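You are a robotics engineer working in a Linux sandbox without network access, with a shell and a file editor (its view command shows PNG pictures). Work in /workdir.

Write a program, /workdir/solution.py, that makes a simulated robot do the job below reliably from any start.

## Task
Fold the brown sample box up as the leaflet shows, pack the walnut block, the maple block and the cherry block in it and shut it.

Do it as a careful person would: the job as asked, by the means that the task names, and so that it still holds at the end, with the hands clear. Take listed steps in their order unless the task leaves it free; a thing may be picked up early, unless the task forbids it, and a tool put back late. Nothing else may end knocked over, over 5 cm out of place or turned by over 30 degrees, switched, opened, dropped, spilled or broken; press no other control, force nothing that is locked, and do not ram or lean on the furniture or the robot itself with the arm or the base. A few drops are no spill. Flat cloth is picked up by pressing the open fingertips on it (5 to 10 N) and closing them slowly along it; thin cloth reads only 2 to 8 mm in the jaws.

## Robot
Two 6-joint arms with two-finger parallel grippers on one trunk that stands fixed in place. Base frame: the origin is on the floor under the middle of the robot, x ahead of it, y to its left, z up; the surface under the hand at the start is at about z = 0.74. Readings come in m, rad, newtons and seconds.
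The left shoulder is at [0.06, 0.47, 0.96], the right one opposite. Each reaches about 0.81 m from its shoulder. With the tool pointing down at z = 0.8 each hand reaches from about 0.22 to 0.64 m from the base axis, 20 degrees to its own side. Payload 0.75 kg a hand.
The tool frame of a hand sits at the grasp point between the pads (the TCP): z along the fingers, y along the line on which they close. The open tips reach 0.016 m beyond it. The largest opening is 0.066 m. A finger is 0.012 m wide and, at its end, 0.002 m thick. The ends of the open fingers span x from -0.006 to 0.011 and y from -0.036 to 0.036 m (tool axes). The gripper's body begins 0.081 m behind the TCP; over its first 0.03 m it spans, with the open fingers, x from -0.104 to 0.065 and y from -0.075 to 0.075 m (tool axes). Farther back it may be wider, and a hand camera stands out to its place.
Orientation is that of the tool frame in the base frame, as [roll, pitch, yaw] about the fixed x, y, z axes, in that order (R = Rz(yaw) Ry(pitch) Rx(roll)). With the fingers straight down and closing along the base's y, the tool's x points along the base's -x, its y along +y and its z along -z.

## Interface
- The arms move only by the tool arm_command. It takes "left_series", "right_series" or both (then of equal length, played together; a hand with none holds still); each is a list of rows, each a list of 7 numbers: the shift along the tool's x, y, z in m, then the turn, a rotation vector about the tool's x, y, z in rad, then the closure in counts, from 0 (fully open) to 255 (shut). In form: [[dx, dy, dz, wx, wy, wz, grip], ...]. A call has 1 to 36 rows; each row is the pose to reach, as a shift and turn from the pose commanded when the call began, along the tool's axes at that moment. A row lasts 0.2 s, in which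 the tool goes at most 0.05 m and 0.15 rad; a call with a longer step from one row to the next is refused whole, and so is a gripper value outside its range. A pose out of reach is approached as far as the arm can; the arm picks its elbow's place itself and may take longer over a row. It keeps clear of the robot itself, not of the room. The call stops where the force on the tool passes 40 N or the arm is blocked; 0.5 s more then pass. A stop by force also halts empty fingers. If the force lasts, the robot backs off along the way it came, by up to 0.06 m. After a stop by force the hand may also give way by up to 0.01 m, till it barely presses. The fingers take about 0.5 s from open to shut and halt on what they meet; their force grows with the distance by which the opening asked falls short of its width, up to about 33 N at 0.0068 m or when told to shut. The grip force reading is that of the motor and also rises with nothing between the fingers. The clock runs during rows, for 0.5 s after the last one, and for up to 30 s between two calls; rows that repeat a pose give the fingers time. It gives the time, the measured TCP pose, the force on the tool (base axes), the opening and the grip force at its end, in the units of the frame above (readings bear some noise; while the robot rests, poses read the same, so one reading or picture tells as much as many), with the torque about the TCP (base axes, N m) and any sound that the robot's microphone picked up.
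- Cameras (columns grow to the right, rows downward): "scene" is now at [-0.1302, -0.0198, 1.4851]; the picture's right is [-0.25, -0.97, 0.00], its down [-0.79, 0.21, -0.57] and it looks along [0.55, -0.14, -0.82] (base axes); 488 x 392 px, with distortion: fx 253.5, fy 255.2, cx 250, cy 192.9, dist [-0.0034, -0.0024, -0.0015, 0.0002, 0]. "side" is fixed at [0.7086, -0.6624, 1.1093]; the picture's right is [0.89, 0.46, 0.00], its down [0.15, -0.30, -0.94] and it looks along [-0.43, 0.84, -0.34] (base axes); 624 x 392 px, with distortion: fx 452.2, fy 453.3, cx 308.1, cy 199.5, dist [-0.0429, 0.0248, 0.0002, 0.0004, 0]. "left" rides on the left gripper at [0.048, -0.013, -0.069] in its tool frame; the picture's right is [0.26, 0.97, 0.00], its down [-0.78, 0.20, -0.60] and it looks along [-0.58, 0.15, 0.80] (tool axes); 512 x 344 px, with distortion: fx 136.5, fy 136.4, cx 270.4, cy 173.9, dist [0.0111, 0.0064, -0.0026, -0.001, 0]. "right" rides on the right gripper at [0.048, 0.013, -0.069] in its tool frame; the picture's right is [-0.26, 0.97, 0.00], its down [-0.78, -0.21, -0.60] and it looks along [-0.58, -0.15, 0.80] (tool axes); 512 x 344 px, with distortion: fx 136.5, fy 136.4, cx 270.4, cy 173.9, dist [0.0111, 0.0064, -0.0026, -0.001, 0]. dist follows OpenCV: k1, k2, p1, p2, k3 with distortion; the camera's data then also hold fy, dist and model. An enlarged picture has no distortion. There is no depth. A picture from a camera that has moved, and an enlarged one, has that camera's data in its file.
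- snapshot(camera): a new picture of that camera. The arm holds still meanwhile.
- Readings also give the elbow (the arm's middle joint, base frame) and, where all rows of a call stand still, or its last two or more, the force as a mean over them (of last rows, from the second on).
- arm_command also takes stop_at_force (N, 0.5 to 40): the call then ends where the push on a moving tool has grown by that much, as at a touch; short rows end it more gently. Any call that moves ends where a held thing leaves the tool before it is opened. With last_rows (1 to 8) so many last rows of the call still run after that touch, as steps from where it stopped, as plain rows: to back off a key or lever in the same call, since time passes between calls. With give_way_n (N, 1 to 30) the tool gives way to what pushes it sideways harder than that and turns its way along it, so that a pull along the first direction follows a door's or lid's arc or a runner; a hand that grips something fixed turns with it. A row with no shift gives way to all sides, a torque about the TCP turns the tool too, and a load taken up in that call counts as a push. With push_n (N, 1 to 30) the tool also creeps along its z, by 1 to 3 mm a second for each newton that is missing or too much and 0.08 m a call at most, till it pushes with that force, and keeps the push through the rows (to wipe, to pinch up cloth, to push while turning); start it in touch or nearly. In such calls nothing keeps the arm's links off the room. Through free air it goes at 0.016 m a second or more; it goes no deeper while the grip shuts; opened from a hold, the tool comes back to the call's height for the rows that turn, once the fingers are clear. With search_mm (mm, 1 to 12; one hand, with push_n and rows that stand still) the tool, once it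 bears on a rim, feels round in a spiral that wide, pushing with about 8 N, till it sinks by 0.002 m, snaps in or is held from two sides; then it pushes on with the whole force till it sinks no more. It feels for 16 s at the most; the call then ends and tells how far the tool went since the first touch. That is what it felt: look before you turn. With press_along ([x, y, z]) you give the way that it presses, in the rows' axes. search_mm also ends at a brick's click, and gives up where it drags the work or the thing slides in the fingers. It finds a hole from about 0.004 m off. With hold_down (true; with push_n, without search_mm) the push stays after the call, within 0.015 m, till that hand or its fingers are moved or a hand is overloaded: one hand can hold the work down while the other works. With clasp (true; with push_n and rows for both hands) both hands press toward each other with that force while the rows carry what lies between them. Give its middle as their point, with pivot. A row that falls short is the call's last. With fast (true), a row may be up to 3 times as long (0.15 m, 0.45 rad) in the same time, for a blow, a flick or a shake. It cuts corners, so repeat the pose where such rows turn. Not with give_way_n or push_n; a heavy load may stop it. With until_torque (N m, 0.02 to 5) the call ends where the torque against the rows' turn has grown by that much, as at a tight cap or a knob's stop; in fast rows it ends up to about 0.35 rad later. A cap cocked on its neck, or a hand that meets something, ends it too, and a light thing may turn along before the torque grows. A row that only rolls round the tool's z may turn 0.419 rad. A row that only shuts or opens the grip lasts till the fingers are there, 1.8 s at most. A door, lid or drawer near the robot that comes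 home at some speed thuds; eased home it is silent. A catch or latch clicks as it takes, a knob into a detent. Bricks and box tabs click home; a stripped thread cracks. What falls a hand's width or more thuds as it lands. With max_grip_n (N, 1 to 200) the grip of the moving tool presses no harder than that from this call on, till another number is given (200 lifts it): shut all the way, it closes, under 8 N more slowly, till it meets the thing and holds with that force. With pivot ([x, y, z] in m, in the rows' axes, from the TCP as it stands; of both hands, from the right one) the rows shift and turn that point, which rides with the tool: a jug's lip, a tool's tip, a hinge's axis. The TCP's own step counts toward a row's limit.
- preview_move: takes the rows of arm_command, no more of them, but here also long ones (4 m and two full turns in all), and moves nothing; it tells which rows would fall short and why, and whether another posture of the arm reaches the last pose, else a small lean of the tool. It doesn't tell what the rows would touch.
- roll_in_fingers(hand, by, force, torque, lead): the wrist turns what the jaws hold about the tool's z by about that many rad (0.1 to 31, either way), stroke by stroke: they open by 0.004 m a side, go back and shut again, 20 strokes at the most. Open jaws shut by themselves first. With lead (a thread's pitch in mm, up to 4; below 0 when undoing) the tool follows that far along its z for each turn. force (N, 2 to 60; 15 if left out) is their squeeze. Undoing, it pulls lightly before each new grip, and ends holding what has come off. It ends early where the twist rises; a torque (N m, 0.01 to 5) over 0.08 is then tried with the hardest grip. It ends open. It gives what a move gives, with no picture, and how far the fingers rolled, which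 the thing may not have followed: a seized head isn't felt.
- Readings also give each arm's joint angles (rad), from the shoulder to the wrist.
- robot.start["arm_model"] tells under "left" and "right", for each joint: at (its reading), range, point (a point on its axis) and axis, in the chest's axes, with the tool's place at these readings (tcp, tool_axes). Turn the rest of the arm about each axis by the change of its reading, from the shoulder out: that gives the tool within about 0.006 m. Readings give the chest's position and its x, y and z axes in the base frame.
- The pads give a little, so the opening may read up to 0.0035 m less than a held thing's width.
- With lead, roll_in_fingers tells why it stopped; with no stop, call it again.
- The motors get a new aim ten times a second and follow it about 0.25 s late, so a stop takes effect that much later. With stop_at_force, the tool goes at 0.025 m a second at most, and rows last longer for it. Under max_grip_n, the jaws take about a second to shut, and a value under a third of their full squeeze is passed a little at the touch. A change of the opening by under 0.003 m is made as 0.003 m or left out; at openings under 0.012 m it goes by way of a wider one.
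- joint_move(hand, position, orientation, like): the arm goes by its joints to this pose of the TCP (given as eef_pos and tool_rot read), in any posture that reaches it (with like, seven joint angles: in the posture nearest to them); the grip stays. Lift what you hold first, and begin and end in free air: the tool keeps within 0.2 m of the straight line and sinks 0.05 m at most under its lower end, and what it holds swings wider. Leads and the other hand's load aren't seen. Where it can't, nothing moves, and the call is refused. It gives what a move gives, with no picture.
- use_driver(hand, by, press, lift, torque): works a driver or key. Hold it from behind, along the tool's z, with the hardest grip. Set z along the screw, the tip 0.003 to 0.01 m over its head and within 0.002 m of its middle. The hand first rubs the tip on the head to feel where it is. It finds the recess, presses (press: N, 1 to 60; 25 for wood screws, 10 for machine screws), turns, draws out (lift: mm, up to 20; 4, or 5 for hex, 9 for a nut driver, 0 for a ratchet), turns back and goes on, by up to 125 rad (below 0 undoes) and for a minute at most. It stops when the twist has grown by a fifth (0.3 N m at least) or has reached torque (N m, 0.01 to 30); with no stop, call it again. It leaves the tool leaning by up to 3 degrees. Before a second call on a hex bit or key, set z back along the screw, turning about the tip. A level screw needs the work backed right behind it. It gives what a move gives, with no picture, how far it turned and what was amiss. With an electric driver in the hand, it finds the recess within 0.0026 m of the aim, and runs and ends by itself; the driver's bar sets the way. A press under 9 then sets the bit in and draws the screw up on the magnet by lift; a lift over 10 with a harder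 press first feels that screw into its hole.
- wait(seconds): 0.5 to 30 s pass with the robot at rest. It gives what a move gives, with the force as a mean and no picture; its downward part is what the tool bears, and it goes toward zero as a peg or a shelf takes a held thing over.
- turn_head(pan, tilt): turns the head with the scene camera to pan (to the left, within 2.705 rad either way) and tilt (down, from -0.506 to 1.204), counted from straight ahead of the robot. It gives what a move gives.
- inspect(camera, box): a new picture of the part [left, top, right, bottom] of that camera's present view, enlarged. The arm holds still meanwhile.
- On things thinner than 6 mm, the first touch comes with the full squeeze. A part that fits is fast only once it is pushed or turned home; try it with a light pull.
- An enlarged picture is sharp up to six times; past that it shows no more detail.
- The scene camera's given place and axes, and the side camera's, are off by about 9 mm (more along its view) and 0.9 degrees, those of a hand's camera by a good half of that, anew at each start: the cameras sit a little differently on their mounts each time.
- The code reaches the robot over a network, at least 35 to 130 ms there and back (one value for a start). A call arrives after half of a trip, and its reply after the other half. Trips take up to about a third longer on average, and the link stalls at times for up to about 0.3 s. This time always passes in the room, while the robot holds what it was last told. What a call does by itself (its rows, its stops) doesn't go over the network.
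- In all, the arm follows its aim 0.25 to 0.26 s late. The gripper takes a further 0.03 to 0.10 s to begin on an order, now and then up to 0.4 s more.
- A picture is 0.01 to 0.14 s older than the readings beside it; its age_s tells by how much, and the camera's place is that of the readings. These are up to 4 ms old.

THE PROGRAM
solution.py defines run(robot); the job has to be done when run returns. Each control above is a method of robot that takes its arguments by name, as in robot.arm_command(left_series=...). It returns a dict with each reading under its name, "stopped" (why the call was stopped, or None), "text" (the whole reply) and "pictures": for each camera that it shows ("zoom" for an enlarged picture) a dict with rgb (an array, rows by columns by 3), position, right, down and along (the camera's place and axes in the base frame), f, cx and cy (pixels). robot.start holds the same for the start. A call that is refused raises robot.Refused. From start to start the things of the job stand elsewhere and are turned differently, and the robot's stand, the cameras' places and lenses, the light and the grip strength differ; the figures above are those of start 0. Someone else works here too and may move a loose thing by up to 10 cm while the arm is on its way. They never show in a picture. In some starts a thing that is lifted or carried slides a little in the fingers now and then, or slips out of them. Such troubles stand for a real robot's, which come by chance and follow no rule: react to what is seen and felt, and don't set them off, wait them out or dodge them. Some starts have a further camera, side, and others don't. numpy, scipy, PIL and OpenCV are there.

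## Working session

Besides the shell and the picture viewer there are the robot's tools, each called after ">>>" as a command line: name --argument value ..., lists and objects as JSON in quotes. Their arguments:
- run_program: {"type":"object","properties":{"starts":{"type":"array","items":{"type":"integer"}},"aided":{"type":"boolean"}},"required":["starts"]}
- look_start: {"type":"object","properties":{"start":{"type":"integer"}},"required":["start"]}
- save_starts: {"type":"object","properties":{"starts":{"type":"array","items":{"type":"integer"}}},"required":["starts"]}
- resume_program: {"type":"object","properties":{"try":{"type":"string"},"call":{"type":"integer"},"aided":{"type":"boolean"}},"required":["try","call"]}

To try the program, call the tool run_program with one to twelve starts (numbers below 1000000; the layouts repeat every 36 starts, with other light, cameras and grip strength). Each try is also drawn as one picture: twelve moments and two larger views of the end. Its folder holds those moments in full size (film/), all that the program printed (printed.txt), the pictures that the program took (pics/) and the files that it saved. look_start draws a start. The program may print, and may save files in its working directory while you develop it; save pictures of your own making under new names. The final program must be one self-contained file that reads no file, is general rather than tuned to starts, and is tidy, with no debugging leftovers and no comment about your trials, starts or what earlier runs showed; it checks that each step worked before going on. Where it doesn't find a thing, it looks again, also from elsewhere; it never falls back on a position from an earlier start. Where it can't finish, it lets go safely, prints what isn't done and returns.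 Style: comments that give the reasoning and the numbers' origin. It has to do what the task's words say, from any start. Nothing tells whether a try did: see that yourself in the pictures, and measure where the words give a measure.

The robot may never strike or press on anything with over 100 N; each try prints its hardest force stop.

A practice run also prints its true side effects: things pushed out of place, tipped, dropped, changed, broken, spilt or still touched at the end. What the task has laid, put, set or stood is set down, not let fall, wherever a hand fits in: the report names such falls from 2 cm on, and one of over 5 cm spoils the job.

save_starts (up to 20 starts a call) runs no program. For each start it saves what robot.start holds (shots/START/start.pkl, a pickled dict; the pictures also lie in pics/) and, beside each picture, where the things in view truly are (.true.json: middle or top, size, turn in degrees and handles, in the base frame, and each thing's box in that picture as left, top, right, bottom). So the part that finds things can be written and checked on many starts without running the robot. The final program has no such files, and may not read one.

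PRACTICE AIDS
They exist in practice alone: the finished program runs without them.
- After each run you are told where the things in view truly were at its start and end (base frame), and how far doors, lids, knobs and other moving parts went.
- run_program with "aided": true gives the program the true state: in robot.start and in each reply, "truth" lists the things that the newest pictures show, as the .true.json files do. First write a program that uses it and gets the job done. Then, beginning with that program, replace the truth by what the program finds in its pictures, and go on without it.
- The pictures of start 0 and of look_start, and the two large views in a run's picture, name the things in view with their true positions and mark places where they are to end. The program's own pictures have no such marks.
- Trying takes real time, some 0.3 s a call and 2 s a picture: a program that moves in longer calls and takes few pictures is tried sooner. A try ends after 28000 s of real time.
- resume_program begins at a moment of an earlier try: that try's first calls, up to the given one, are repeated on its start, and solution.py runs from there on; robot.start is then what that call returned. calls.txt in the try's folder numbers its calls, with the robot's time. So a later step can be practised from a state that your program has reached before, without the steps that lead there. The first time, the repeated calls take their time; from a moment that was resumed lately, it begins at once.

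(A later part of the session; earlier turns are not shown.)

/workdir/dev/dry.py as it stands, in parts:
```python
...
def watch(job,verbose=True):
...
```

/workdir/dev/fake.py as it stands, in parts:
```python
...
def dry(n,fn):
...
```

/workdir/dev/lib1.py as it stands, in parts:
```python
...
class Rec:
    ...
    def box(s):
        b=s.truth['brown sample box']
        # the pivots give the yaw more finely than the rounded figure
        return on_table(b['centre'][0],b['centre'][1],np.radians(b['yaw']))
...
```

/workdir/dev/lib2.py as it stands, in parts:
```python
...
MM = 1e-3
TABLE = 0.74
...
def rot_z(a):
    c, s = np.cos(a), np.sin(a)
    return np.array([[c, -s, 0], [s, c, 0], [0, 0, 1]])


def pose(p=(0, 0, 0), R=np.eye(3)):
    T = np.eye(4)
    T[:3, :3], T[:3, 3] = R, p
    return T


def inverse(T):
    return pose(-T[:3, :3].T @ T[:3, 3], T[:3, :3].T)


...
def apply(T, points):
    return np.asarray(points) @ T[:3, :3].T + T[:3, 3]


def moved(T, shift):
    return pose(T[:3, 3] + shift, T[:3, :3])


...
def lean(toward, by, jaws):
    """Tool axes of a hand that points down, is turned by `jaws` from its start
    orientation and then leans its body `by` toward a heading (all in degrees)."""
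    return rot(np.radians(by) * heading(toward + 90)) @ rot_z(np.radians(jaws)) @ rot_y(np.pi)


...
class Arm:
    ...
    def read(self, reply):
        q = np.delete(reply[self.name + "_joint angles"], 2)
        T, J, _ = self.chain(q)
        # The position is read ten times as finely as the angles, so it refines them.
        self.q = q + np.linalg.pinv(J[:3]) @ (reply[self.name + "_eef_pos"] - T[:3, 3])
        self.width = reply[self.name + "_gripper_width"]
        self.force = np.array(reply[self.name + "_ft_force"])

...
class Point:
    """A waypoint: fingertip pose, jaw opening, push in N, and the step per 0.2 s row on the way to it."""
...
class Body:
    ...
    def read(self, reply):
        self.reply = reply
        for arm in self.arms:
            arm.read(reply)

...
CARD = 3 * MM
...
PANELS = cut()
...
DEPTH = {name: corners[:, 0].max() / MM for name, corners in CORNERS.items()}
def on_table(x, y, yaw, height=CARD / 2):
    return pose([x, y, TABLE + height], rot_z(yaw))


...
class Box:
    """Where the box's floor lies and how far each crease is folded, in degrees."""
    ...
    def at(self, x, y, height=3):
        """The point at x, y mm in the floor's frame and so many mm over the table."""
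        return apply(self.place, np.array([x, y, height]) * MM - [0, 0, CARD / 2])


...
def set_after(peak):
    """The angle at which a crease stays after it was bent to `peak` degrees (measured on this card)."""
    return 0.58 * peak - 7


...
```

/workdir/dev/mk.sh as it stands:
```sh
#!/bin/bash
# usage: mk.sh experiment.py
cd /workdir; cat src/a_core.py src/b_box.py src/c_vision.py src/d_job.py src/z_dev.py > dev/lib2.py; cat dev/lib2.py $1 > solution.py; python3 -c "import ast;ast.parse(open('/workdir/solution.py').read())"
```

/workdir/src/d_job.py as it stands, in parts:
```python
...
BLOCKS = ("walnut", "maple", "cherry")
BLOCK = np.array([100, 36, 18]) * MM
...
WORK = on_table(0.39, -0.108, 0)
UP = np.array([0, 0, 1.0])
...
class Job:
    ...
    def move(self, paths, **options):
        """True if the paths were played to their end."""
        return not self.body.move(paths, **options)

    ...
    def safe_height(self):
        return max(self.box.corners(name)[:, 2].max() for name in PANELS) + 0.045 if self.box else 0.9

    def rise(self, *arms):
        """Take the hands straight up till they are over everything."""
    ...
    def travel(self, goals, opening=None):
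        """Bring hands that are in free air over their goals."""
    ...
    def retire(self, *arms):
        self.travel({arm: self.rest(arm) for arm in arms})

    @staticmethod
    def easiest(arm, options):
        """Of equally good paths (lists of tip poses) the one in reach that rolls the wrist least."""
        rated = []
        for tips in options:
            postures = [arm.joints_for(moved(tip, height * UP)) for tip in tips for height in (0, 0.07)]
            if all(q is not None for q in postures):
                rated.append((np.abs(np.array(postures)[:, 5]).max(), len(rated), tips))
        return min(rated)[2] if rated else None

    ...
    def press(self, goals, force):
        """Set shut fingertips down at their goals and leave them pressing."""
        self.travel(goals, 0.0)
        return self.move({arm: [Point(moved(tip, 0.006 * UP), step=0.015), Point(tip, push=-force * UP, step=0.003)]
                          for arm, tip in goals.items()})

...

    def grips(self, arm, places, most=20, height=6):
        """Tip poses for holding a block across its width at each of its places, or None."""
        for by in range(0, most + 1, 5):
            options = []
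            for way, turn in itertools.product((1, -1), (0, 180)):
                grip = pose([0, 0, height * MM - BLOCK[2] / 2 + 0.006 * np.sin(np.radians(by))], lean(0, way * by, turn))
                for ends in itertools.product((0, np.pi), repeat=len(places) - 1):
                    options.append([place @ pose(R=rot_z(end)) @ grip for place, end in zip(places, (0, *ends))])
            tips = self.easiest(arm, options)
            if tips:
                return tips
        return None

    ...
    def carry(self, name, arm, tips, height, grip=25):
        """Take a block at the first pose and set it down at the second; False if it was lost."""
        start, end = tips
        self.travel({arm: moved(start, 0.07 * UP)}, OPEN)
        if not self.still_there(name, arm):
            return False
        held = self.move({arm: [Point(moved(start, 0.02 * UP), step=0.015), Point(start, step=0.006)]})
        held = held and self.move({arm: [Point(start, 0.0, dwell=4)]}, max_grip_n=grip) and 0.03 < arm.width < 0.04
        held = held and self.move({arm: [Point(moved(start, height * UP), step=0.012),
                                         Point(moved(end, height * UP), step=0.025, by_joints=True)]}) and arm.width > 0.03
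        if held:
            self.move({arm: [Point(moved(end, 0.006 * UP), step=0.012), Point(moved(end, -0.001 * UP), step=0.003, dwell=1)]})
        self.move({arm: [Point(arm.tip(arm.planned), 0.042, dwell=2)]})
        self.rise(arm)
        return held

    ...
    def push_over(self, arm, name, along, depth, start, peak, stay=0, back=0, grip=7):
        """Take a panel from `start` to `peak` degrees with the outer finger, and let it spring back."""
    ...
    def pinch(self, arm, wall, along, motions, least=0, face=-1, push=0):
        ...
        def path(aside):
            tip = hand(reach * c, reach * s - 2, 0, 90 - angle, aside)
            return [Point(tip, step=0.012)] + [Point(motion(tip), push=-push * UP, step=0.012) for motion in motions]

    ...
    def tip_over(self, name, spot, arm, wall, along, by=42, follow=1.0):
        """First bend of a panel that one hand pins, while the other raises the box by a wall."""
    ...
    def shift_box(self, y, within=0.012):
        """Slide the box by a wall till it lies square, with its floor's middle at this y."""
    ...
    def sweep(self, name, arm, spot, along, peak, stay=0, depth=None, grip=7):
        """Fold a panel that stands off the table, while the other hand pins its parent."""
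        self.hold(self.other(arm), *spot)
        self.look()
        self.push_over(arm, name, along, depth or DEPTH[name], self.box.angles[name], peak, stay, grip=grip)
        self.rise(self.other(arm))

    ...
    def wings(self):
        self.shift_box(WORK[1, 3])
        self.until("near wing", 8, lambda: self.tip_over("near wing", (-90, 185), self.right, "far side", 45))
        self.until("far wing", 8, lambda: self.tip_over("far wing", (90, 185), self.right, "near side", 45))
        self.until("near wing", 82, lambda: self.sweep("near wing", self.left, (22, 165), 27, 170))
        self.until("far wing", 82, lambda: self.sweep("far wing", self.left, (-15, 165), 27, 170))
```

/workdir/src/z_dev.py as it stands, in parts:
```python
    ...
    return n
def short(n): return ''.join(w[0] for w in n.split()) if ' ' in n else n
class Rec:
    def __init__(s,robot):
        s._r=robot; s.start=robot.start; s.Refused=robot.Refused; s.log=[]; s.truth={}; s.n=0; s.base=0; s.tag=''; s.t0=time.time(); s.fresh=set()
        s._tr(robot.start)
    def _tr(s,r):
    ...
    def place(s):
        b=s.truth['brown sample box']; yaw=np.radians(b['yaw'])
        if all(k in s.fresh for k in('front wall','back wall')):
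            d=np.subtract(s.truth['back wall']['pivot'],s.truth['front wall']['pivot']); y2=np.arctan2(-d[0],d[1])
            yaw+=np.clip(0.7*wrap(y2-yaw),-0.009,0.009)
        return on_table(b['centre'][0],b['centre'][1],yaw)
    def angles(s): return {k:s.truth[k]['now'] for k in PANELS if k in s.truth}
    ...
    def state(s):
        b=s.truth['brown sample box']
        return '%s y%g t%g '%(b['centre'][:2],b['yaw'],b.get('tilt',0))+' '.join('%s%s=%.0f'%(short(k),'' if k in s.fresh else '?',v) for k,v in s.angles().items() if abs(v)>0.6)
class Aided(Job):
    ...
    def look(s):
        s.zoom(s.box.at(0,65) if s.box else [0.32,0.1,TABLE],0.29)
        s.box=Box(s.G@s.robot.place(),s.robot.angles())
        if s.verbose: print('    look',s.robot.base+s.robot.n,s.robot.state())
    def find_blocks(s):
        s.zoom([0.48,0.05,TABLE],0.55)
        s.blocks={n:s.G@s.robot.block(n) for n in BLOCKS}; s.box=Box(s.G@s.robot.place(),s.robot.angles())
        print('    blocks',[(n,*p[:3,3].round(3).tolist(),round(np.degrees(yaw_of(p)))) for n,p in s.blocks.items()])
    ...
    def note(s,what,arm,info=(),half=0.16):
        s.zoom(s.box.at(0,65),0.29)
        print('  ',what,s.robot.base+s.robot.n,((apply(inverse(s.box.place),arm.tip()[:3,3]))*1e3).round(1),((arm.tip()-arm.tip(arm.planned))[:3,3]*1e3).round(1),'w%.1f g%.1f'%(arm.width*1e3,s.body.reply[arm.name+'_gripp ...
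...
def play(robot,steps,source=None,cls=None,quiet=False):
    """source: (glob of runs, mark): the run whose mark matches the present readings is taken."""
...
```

```bash
cd /workdir
python3 - <<'E'
p='src/d_job.py'; s=open(p).read()
s=s.replace("""            tip = hand(reach * c, reach * s - 2, 0, 90 - angle, aside)
""","""            tip = hand(reach * c - 3.4 * (wall == "front wall"), reach * s - 2, 0, 90 - angle, aside)
""")
s=s.replace("(22, 165), 27, 170))","(22, 165), 27, 170, 15))").replace("(-15, 165), 27, 170))","(-15, 165), 27, 170, 15))")
s+='''
    flap_peak = 145

    def flap(self):
        self.shift_box(-0.125, 0.02)
        self.until("flap", 8, lambda: self.tip_over("flap", (0, 294), self.right, "front wall", 0, 32, 0.7))
        self.until("flap", set_after(self.flap_peak) - 10, lambda: self.sweep("flap", self.left, (-40, 185), 30, self.flap_peak))

    def hold_front(self):
        self.press({self.right: pose(self.box.at(0, -73.5, 50), self.box.place[:3, :3] @ lean(-90, 40, -90))}, 18)

    def back_up(self):
        self.hold_front()
        self.look()
        self.push_over(self.left, "back wall", 0, DEPTH["back wall"] + DEPTH["lid"] + 1.5, self.box.angles["back wall"], 93, grip=5)
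        self.rise(self.right)

    def back_wall(self):
        self.shift_box(-0.02, 0.02)
        self.until("back wall", 30, self.back_up)

    def packed(self, name):
        corners = apply(inverse(self.box.place) @ self.blocks[name], np.array(list(itertools.product((-0.5, 0.5), repeat=3))) * BLOCK)
        return (np.abs(corners[:, :2]) < [0.072, 0.068]).all() and corners[:, 2].max() < 0.04

    def pack(self):
        for name, x in zip(BLOCKS, (43, -43, 0)):
            for _ in range(4):
                self.find_blocks()
                if self.packed(name):
                    break
                slot = self.box.place @ pose([x * MM, 0.002, (CARD + BLOCK[2]) / 2], rot_z(np.pi / 2))
                for arm in sorted(self.arms, key=lambda a: np.linalg.norm(a.shoulder - self.blocks[name][:3, 3])):
                    tips = self.grips(arm, [self.blocks[name], slot], 25, 8)
                    if tips:
                        self.carry(name, arm, tips, (self.safe_height() - TABLE - 0.025) if arm is self.left else 0.06)
                        self.retire(arm)
                        break
        self.find_blocks()

    def on_lid(self, back, lid, clear=0):
        """A shut finger on the lid's outside, 18 mm from its end, when the two creases are at these angles."""
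        panel = Box(self.box.place, {"back wall": back, "lid": lid}).panel("lid")
        R = self.box.place[:3, :3] @ lean(90, np.interp(back + lid, (90, 170), (45, 30)), 90)
        half = 1.5 + 6 * abs(panel[:3, 2] @ R[:, 0]) + clear
        return pose(apply(panel, np.array([DEPTH["lid"] - 18, 0, -half]) * MM), R)

    def shut(self):
        arm = self.left
        self.hold_front()
        self.look()
        start = self.box.angles["back wall"]
        first = self.on_lid(start, self.box.angles["lid"], 25)
        self.travel({arm: first @ pose([0, 0, -0.05])}, 0.0)
        self.move({arm: [Point(first @ pose([0, 0, -0.05]), step=0.015), Point(first, step=0.01)]
                   + [Point(self.on_lid(a, 0), step=0.012) for a in np.linspace(start, 90, 9)]})
        self.note("lid", arm)
        for part in ((0, 30), (30, 50), (50, 65)):
            self.move({arm: [Point(self.on_lid(91, a), step=0.01) for a in np.linspace(*part, 5)]})
            self.note("lid", arm)
        tip = self.right.tip(self.right.planned)
        self.move({self.right: [Point(moved(tip, 0.002 * UP), step=0.001), Point(tip @ pose([0, 0, -0.06]), step=0.01)]})
        for part in ((65, 74), (74, 80), (80, 86), (86, 90)):
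            self.move({arm: [Point(self.on_lid(91, a), push=-3 * UP, step=0.005) for a in np.linspace(*part, 3)]})
            self.note("lid", arm)
        self.move({arm: [Point(self.on_lid(90, 90), push=-20 * UP, dwell=5)]})
        self.note("home", arm)
        self.robot.wait(seconds=30)
        self.move({arm: [Point(self.on_lid(90, 90, 2), step=0.001), Point(self.on_lid(90, 80), step=0.002)]})
        self.note("off", arm)
        self.move({arm: [Point(self.on_lid(90, 45), step=0.005)]})
        self.note("off", arm)
        self.rise(*self.arms)
        self.retire(*self.arms)
        self.look()
'''
s=s.replace("self.move({arm: [Point(arm.tip(arm.planned), 0.042, dwell=2)]})","self.move({arm: [Point(arm.tip(arm.planned), 0.041, dwell=2)]})")
open(p,'w').write(s)
p='src/z_dev.py'; s=open(p).read()
s=s.replace("def short(n): return ''.join(w[0] for w in n.split()) if ' ' in n else n","def short(n): return ''.join(w[0] for w in n.replace('wing','Wing').split()) if ' ' in n else n")
s=s.replace("for k,v in s.angles().items() if abs(v)>0.6)","for k,v in s.angles().items() if abs(v)>0.6 and abs(v-s.said.get(k,0))>1.5 and not s.said.update({k:v}))").replace("s.fresh=set()\n        s._tr","s.fresh=set(); s.said={}\n        s._tr")
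open(p,'w').write(s)
E
cat > dev/x2.py <<'E'
def run(robot):
    play(robot,['flap','back_wall','pack','shut'],('037_*','wings'),quiet=True)
E
dev/mk.sh dev/x2.py
cat > /tmp/t9.py <<'E'
exec(open('/workdir/dev/dry.py').read())
def g(job):
    watch(job); job.box=Box(WORK,{k:89 for k in PANELS if k not in('floor','lid','flap','back wall')}); job.robot.wait=lambda **k:None
    job.blocks={'walnut':on_table(0.53,0.337,0,0.009),'maple':on_table(0.53,0.418,0,0.009),'cherry':on_table(0.53,-0.336,0,0.009)}
    def until(name,angle,action,tries=3):
        print(name,angle); action(); job.retire(*job.arms); job.box.angles[name]={5:10,7:12,8:12,35:46,30:46}.get(angle,77)
    job.until=until
    def shift(y,within=0.012): job.box.place=on_table(0.39,y,0)
    job.shift_box=shift
    job.flap(); job.back_wall()
    c=job.carry
    def carry(name,arm,tips,h): print(name,arm.name,h,[t[:3,[0,2]].T.round(2) for t in tips[1:]]); c(name,arm,tips,h); job.blocks[name]=moved(job.box.place,0.01*UP)
    job.carry=carry
    job.pack(); print('shut'); job.shut(); print(job.nrows,job.ncalls)
dry(1,g)
E
python3 /tmp/t9.py
```

```text
flap 8
flap 67.1
    15 hands 11 body-table 52 deck 100 q4 0.57 q2 1.33
    16 hands 11 body-table 52 deck 100 q4 0.57 q2 1.33
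    17 hands 17 body-table 52 deck 100 q4 0.57 q2 1.33
    18 hands 18 body-table 52 deck 100 q4 0.57 q2 1.33
    19 hands 16 body-table 53 deck 100 q4 0.57 q2 1.31
back wall 30
walnut left 0.1945765554273429 [array([[ 0.  ,  0.98, -0.17],
       [-0.  , -0.17, -0.98]])]Traceback (most recent call last):
  File "/tmp/t9.py", line 15, in <module>
    dry(1,g)
    ~~~^^^^^
  File "<string>", line 24, in dry
  File "/tmp/t9.py", line 14, in g
    job.pack(); print('shut'); job.shut(); print(job.nrows,job.ncalls)
    ~~~~~~~~^^
  File "<string>", line 1095, in pack
  File "/tmp/t9.py", line 12, in carry
    def carry(name,arm,tips,h): print(name,arm.name,h,[t[:3,[0,2]].T.round(2) for t in tips[1:]]); c(name,arm,tips,h); job.blocks[name]=moved(job.box.place,0.01*UP)
                                                                                                   ~^^^^^^^^^^^^^^^^^
  File "<string>", line 733, in carry
  File "<string>", line 605, in move
  File "<string>", line 21, in move
  File "<string>", line 245, in rows
Trouble: the left hand cannot reach [ 0.433 -0.018  0.947]
```

```bash
cd /workdir && python3 - <<'E'
p='src/d_job.py'; s=open(p).read()
s=s.replace("def easiest(arm, options):","def easiest(arm, options, lift=0.07):").replace("for height in (0, 0.07)]\n            if all(q is not None for q in postures):","for height in (0, lift)]\n            if all(q is not None and q[2] > 0.5 for q in postures):")
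s=s.replace("def grips(self, arm, places, most=20, height=6):","def grips(self, arm, places, most=20, height=6, lift=0.07):").replace("            tips = self.easiest(arm, options)\n","            tips = self.easiest(arm, options, lift)\n")
s=s.replace("""                    tips = self.grips(arm, [self.blocks[name], slot], 25, 8)
                    if tips:
                        self.carry(name, arm, tips, (self.safe_height() - TABLE - 0.025) if arm is self.left else 0.06)
""","""                    lift = self.safe_height() - TABLE - 0.025 if arm is self.left else 0.06
                    tips = self.grips(arm, [self.blocks[name], slot], 30, 8, lift + 0.02)
                    if tips:
                        self.carry(name, arm, tips, lift)
""")
s=s.replace('(-40, 185), 30, self.flap_peak','(-40, 176), 42, self.flap_peak')
open(p,'w').write(s)
E
dev/mk.sh dev/x2.py;python3 /tmp/t9.py
```

```text
flap 8
flap 67.1
    15 hands 24 body-table 52 deck 100 q4 0.55 q2 1.37
    16 hands 24 body-table 52 deck 100 q4 0.55 q2 1.37
back wall 30
walnut left 0.1945765554273429 [array([[ 0.  ,  0.94, -0.34],
       [-0.  , -0.34, -0.94]])]
maple left 0.1945765554273429 [array([[ 0.  ,  1.  , -0.09],
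       [-0.  , -0.09, -1.  ]])]
cherry right 0.06 [array([[-0., -1., -0.],
       [ 0.,  0., -1.]])]
shut
877 72
```

```bash
cd /workdir; cat dev/x2.py; cat dev/o.sh; wc -l src/*.py solution.py
```

```text
def run(robot):
    play(robot,['flap','back_wall','pack','shut'],('037_*','wings'),quiet=True)
#!/bin/bash
# usage: o.sh RUN from-mark [width]
sed -n "/== $2/,\$p" /workdir/runs/$1/out.txt | grep -v "^  File\|~~\|\^\^\|^    [a-zA-Z_.]*[( ].*(\|^Traceback" | sed 's/ [a-z]*?\?=-\?1\b//g' | cut -c1-${3:-170}
   309 src/a_core.py
    94 src/b_box.py
   154 src/c_vision.py
   578 src/d_job.py
   132 src/z_dev.py
  1269 solution.py
  2536 total
```

```bash
cd /workdir; cat src/a_core.py src/b_box.py
```

```text
import functools
import itertools

import cv2
import numpy as np
from scipy.optimize import least_squares
from scipy.spatial import ConvexHull, cKDTree
from scipy.spatial.transform import Rotation

MM = 1e-3
TABLE = 0.74


class Trouble(Exception):
    """A step has failed and cannot be put right."""


# ---------------------------------------------------------------- geometry

def unit(v):
    v = np.asarray(v, float)
    return v / (np.linalg.norm(v, axis=-1, keepdims=True) + 1e-12)


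def rot(vector):
    return cv2.Rodrigues(np.asarray(vector, float))[0]


def rotvec(R):
    return Rotation.from_matrix(R).as_rotvec()


def rot_y(a):
    c, s = np.cos(a), np.sin(a)
    return np.array([[c, 0, s], [0, 1, 0], [-s, 0, c]])


def rot_z(a):
    c, s = np.cos(a), np.sin(a)
    return np.array([[c, -s, 0], [s, c, 0], [0, 0, 1]])


def pose(p=(0, 0, 0), R=np.eye(3)):
    T = np.eye(4)
    T[:3, :3], T[:3, 3] = R, p
    return T


def inverse(T):
    return pose(-T[:3, :3].T @ T[:3, 3], T[:3, :3].T)


def twist(x):
    return pose(x[:3], rot(x[3:]))


def untwist(T):
    return np.r_[T[:3, 3], rotvec(T[:3, :3])]


def apply(T, points):
    return np.asarray(points) @ T[:3, :3].T + T[:3, 3]


def moved(T, shift):
    return pose(T[:3, 3] + shift, T[:3, :3])


def blend(A, B, s):
    return pose(A[:3, 3] * (1 - s) + B[:3, 3] * s, A[:3, :3] @ rot(s * rotvec(A[:3, :3].T @ B[:3, :3])))


def apart(A, B):
    """Distance and angle between two poses."""
    return np.linalg.norm(A[:3, 3] - B[:3, 3]), np.linalg.norm(rotvec(A[:3, :3].T @ B[:3, :3]))


def wrap(a, period=2 * np.pi):
    return (a + period / 2) % period - period / 2


def heading(degrees):
    return np.array([np.cos(np.radians(degrees)), np.sin(np.radians(degrees)), 0])


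def lean(toward, by, jaws):
    """Tool axes of a hand that points down, is turned by `jaws` from its start
    orientation and then leans its body `by` toward a heading (all in degrees)."""
    return rot(np.radians(by) * heading(toward + 90)) @ rot_z(np.radians(jaws)) @ rot_y(np.pi)


# ---------------------------------------------------------------- the arms

# Link lengths and joint ranges are those of robot.start["arm_model"].
UPPER_ARM, FOREARM, WRIST_TO_TCP = np.array([0.0596, 0, 0.3]), 0.3, 0.1998
JOINT_LOW = np.array([-3.054, -1.815, 0.035, -3.054, -1.833, -3.054])
JOINT_HIGH = np.array([3.054, 1.222, 3.107, 3.054, 2.199, 3.054])
# All plans place the middle of the fingertips, which lies here in the tool frame.
TIP = pose([0.0025, 0, 0.016])
OPEN = 0.066
# N m per rad of the joints' servos, from their sag under the arm's weight.
STIFFNESS = np.array([210, 280, 350, 80, 100, 30])


class Arm:
    """One arm: its kinematics, its calibration and a model of its soft joints."""

    def __init__(self, name):
        self.name = name
        self.sign = -1 if name == "left" else 1
        self.shoulder = np.array([0.06, -0.47 * self.sign, 0.96])
        self.offsets, self.shift, self.mount = np.zeros(6), np.zeros(3), np.eye(4)
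        self.q = self.aim = self.goal = None
        self.width = self.opening = OPEN
        # A joint comes to rest short of its aim by sag + friction * (way it moved).
        # Both grow with the load: columns are 1 and the weight's torque.
        self.sag = np.array([[0, 0], [6, 2.8], [6, 0], [0, 6], [0, 10], [0, 0]]) * 1e-3
        self.friction = np.array([[2.5, 0], [12.5, 1], [9, 0], [5, 0], [5, 0], [3, 0]]) * 1e-3
        self.rests, self.unsure = [], False

    def chain(self, q):
        """TCP pose, Jacobian and (shoulder, elbow, wrist) of the ideal arm."""
        s = self.sign
        R0 = rot_z(s * q[0])
        R1 = R0 @ rot_y(q[1])
        R2 = R1 @ rot_y(q[2])
        R4 = R2 @ rot_z(s * q[3]) @ rot_y(q[4])
        R5 = R4 @ rot_z(s * q[5])
        elbow = self.shoulder + R1 @ UPPER_ARM
        wrist = elbow + R2[:, 2] * FOREARM
        tcp = wrist + R5[:, 2] * WRIST_TO_TCP
        axes = np.array([s * R0[:, 2], R1[:, 1], R2[:, 1], s * R2[:, 2], R4[:, 1], s * R5[:, 2]])
        points = np.array([self.shoulder, self.shoulder, elbow, wrist, wrist, wrist])
        return pose(tcp, R5), np.vstack([np.cross(axes, tcp - points).T, axes.T]), points[1:4]

    def tip(self, q=None):
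        """Where the fingertips truly are at these joint readings."""
        return moved(self.chain((self.q if q is None else q) + self.offsets)[0], self.shift) @ TIP

    def joints_for(self, tip, near=None):
        """The joint readings that put the fingertips there, or None if there are none."""
        T = moved(tip, -self.shift) @ inverse(TIP)
        wrist = T[:3, 3] - WRIST_TO_TCP * T[:3, 2] - self.shoulder
        out, upper = np.hypot(*wrist[:2]), np.linalg.norm(UPPER_ARM)
        cosine = (wrist @ wrist - upper ** 2 - FOREARM ** 2) / (2 * upper * FOREARM)
        if abs(cosine) > 1:
            return None
        swing, bend, crank = np.arctan2(wrist[1], wrist[0]), np.arccos(cosine), np.arctan2(*UPPER_ARM[::2])
        rise = np.arctan2(out, wrist[2]) - np.arctan2(FOREARM * np.sin(bend), upper + FOREARM * cosine)
        M = (rot_z(swing) @ rot_y(rise + bend)).T @ T[:3, :3]
        s = self.sign
        options = [np.array([s * swing, rise - crank, bend + crank, s * np.arctan2(f * M[1, 2], f * M[0, 2]),
                             f * np.arccos(np.clip(M[2, 2], -1, 1)), s * np.arctan2(f * M[2, 1], -f * M[2, 0])])
                   - self.offsets for f in (1, -1)]
        q = options[0] if near is None else min(options, key=lambda o: np.abs(o - near).sum())
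        return q if (q > JOINT_LOW + 0.03).all() and (q < JOINT_HIGH - 0.03).all() else None

    def load(self, q):
        """Rows of (1, torque of the arm's weight) for each joint; the masses are estimates."""
        T, J, (shoulder, elbow, wrist) = self.chain(q)
        masses = np.array([0.8, 0.73, 0.11, 0.6])
        centres = np.array([shoulder + 0.7 * (elbow - shoulder), elbow + 0.63 * (wrist - elbow),
                            wrist + 0.04 * T[:3, 2], wrist + 0.11 * T[:3, 2] - 0.015 * T[:3, 0]])
        torque = np.zeros(6)
        for j, (point, first) in enumerate([(shoulder, 0), (elbow, 1), (wrist, 2), (wrist, 2), (wrist, 3)], 1):
            torque[j] = J[3:, j] @ np.cross(masses[first:] @ (centres[first:] - point), [0, 0, -9.81])
        return np.column_stack([np.ones(6), torque])

    def play(self, q):
        """Sag and half the width of the friction's dead band at this posture."""
        load = self.load(q)
        return (self.sag * load).sum(1), (self.friction * np.abs(load)).sum(1)

    def learn(self, way):
        """Take in where the joints came to rest after a free move, and refit sag and friction."""
        sag, friction = self.play(self.q)
        self.rests.append((self.q - self.aim, way, self.load(self.q)))
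        errors, ways, loads = (np.array(x) for x in zip(*self.rests[-40:]))
        for j in range(6):
            rows = np.abs(ways[:, j]) > 0.99
            load, w = loads[rows, j], ways[rows, j]
            left = errors[rows, j] - load @ self.sag[j] + w * (np.abs(load) @ self.friction[j])
            A = np.column_stack([np.ones(len(w)), -w])
            change = np.linalg.solve(A.T @ A + 1.5 * np.eye(2), A.T @ left)
            self.sag[j, 0] += change[0]
            self.friction[j, 0] = max(self.friction[j, 0] + change[1], 1e-3)

    def read(self, reply):
        q = np.delete(reply[self.name + "_joint angles"], 2)
        T, J, _ = self.chain(q)
        # The position is read ten times as finely as the angles, so it refines them.
        self.q = q + np.linalg.pinv(J[:3]) @ (reply[self.name + "_eef_pos"] - T[:3, 3])
        self.width = reply[self.name + "_gripper_width"]
        self.force = np.array(reply[self.name + "_ft_force"])

    def aims(self, postures, pushes):
        """The aims that take the joints through these postures, pushing with these forces."""
        way, last, aims = self.way, self.planned, []
        for q, push in zip(postures, pushes):
            # A joint counts as having turned round after 3 mrad; less would only chatter.
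            way = np.clip(way + (q - last) / 0.0015, -1, 1)
            sag, friction = self.play(q)
            torque = self.chain(q)[1][:3].T @ push
            aims.append(np.clip(q - sag + friction * way + torque / STIFFNESS, JOINT_LOW + 0.004, JOINT_HIGH - 0.004))
            last = q
        return aims, way


class Point:
    """A waypoint: fingertip pose, jaw opening, push in N, and the step per 0.2 s row on the way to it."""

    def __init__(self, tip, opening=None, push=(0, 0, 0), step=0.02, dwell=0, by_joints=False):
        self.tip, self.opening, self.push = tip, opening, np.array(push, float)
        self.step, self.dwell, self.by_joints = step, dwell, by_joints


class Body:
    """The robot's two arms, moved along waypoints in true coordinates."""

    def __init__(self, robot):
        self.robot = robot
        self.left, self.right = self.arms = Arm("left"), Arm("right")
        self.heard = ""
        self.read(robot.start)
        for arm in self.arms:
            self.take_up(arm)

    def read(self, reply):
        self.reply = reply
        for arm in self.arms:
            arm.read(reply)

    @staticmethod
    def rows(arm, points):
        """Posture, opening and push for each row of a path that begins where the arm is."""
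        q, opening, push, rows = arm.planned, arm.opening, arm.push, []
        for point in points:
            start, q_start = arm.tip(q), q
            distance, angle = apart(start, point.tip)
            # Turning about the tips swings the wrist, 0.2 m up, so it counts as a way too.
            count = max(distance / point.step, angle / min(0.11, point.step / 0.1), 1)
            if point.by_joints:
                q_end = arm.joints_for(point.tip)
                if q_end is None:
                    raise Trouble(f"the {arm.name} hand cannot reach {point.tip[:3, 3].round(3)}")
                count = max(count, np.abs(q_end - q).max() / 0.13)
            count = int(np.ceil(count))
            new_opening = opening if point.opening is None else point.opening
            for s in np.arange(1, count + 1) / count:
                new = q_start + s * (q_end - q_start) if point.by_joints else arm.joints_for(blend(start, point.tip, s), q)
                if new is None or np.abs(new - q).max() > 1:
                    raise Trouble(f"the {arm.name} hand cannot go straight to {point.tip[:3, 3].round(3)}")
                q = new
                rows.append((q, opening + s * (new_opening - opening), push + s * (point.push - push)))
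            opening, push = new_opening, point.push
            rows += rows[-1:] * point.dwell
        return rows

    def move(self, paths, learn=False, **options):
        """Play the paths ({arm: waypoints}) together; returns why they were stopped, or None."""
        plans, ways = {}, {}
        for arm, points in paths.items():
            postures, openings, pushes = zip(*self.rows(arm, points))
            aims, ways[arm] = arm.aims(postures, pushes)
            plan, last = [], arm.aim
            for aim, opening in zip(aims, openings):
                # Crossing the dead band may make a row longer than is allowed: split it.
                distance, angle = apart(arm.chain(last)[0], arm.chain(aim)[0])
                parts = int(max(distance / 0.047, angle / 0.14)) + 1
                plan += [(last + (aim - last) * (k + 1) / parts, opening) for k in range(parts)]
                last = aim
            plans[arm], arm.push, arm.planned, arm.way = plan, pushes[-1], postures[-1], ways[arm]
        length = max(map(len, plans.values()))
        for first in range(0, length, 36):
            series = {}
            for arm, plan in plans.items():
                part = (plan + plan[-1:] * length)[first:min(first + 36, length)]
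                back = inverse(arm.chain(arm.aim)[0])
                series[arm.name + "_series"] = [
                    untwist(back @ arm.chain(aim)[0]).tolist() + [int(round(255 * (1 - opening / OPEN)))]
                    for aim, opening in part]
                arm.aim, arm.opening = part[-1]
            self.read(self.robot.arm_command(**series, **options))
            self.heard += self.reply["text"]
            short = "out of reach" in self.reply["text"]
            if self.reply["stopped"] or short:
                for arm in self.arms:
                    self.take_up(arm)
                    arm.unsure = True
                return self.reply["stopped"] or "out of reach"
        for arm in plans if learn else ():
            if apart(arm.tip(), arm.tip(arm.planned))[0] > 0.012:
                arm.unsure = True
            if not arm.unsure:
                arm.learn(ways[arm])
        return None

    def take_up(self, arm):
        """After a stop the robot aims both hands at the poses it measured."""
        arm.aim, arm.planned, arm.push, arm.way = arm.q.copy(), arm.q.copy(), np.zeros(3), np.zeros(6)

    def fix_aim(self, arm, tip):
        """Go by joint_move, the one absolute command, after which the arm's aim is known exactly."""
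        q = arm.joints_for(tip)
        T = arm.chain(q)[0]
        self.read(self.robot.joint_move(hand=arm.name, position=T[:3, 3].tolist(), like=np.insert(q, 2, 0).tolist(),
                                        orientation=Rotation.from_matrix(T[:3, :3]).as_euler("xyz").tolist()))
        self.take_up(arm)
        arm.aim, arm.unsure = q, False


# ---------------------------------------------------------------- the box

CARD = 3 * MM


def mirrored(half):
    return half + [(-x, y) for x, y in half[::-1]]


def cut():
    """The flat blank as measured in enlarged pictures: for each panel its parent, a point of its
    crease, the heading from there across the panel, and its corners. In mm from the middle
    of the floor, with y toward the lid. Creases lie at half the card's thickness."""
    panels = {
        "floor": (None, (0, 0), 0, mirrored([(81.5, -81.5), (81.5, 81.5)])),
        "front wall": ("floor", (0, -81.5), -90, mirrored([(82.5, -126.5), (82.5, -81.5)])),
        "wall top": ("front wall", (0, -126.5), -90, mirrored([(78.6, -133.3), (78.6, -126.5)])),
        "inner wall": ("wall top", (0, -133.3), -90, mirrored([(76, -176.1), (78.3, -133.3)])),
        "back wall": ("floor", (0, 81.5), 90, mirrored([(82.5, 81.5), (82.5, 126.5)])),
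        "lid": ("back wall", (0, 126.5), 90, mirrored([(77.8, 126.5), (77.8, 279.2)])),
        "flap": ("lid", (0, 279.2), 90, mirrored([(72.7, 279.2), (61.2, 316)]))}
    far = {
        "side": ("floor", (81.5, 0), 0, [(81.5, -78.6), (126.6, -78.6), (126.6, 78.6), (81.5, 78.6)]),
        "front ear": ("side", (104.5, -78.3), -90, [(84.2, -136.7), (114.8, -136.7), (124.7, -116.9), (124.7, -78.3), (84.2, -78.3)]),
        "back ear": ("side", (104.5, 78.3), 90, [(84.2, 78.3), (124.7, 78.3), (124.7, 110.3), (114.8, 130.6), (84.2, 130.6)]),
        "wing": ("lid", (77, 215), 0, [(77, 133.3), (84.2, 134.4), (92.3, 139.8), (102.2, 151.5), (114.4, 172.4), (114.4, 258.4), (77, 272.4)])}
    for name, (parent, (x, y), out, corners) in far.items():
        panels["far " + name] = ("far " + parent if parent in far else parent, (x, y), out, corners)
        panels["near " + name] = ("near " + parent if parent in far else parent, (-x, y), 180 - out, [(-a, b) for a, b in corners[::-1]])
    return panels


PANELS = cut()
FLAT = {name: pose(np.r_[point, 0] * MM, rot_z(np.radians(out))) for name, (_, point, out, _) in PANELS.items()}
CORNERS = {name: apply(inverse(FLAT[name]), np.c_[panel[3], np.zeros(len(panel[3]))] * MM) for name, panel in PANELS.items()}
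DEPTH = {name: corners[:, 0].max() / MM for name, corners in CORNERS.items()}


def on_table(x, y, yaw, height=CARD / 2):
    return pose([x, y, TABLE + height], rot_z(yaw))


def yaw_of(T):
    return np.arctan2(T[1, 0], T[0, 0])


class Box:
    """Where the box's floor lies and how far each crease is folded, in degrees."""

    def __init__(self, place, angles=()):
        self.place = place
        self.angles = {**dict.fromkeys(PANELS, 0.0), **dict(angles)}

    def crease(self, name):
        """Frame on a panel's crease: x runs on from the parent, z is the parent's inside."""
        parent = PANELS[name][0]
        return self.place if parent is None else self.panel(parent) @ inverse(FLAT[parent]) @ FLAT[name]

    def panel(self, name):
        return self.crease(name) @ pose(R=rot_y(-np.radians(self.angles[name])))

    def corners(self, name):
        return apply(self.panel(name), CORNERS[name])

    def at(self, x, y, height=3):
        """The point at x, y mm in the floor's frame and so many mm over the table."""
        return apply(self.place, np.array([x, y, height]) * MM - [0, 0, CARD / 2])


def cos_sin(degrees):
    return np.cos(np.radians(degrees)), np.sin(np.radians(degrees))


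def turn(crease, degrees):
    """The motion that folds by so many degrees about a crease."""
    return crease @ pose(R=rot_y(-np.radians(degrees))) @ inverse(crease)


def set_after(peak):
    """The angle at which a crease stays after it was bent to `peak` degrees (measured on this card)."""
    return 0.58 * peak - 7


def across(crease, u, z, width, tilt=0, aside=0, flip=1):
    """Fingertip pose with the jaws closing across a crease. The low corner of the outer finger's
    end lies at (u, z) mm from the crease. The hand leans outward by `tilt` degrees and toward
    the crease's y by `aside`; `flip` says whether the tool's y points outward."""
    c, s = cos_sin(tilt)
    out, down = np.array([c, 0, -s]), np.array([-s, 0, -c])
    R = rot(-np.radians(aside) * out) @ np.column_stack([np.cross(flip * out, down), flip * out, down])
    corner = width / 2 * out + 6 * np.clip(aside / 5, -1, 1) * np.sign(R[1, 0]) * R[:, 0]
    return crease @ pose((np.array([u, 0, z]) - corner) * MM, R)
```

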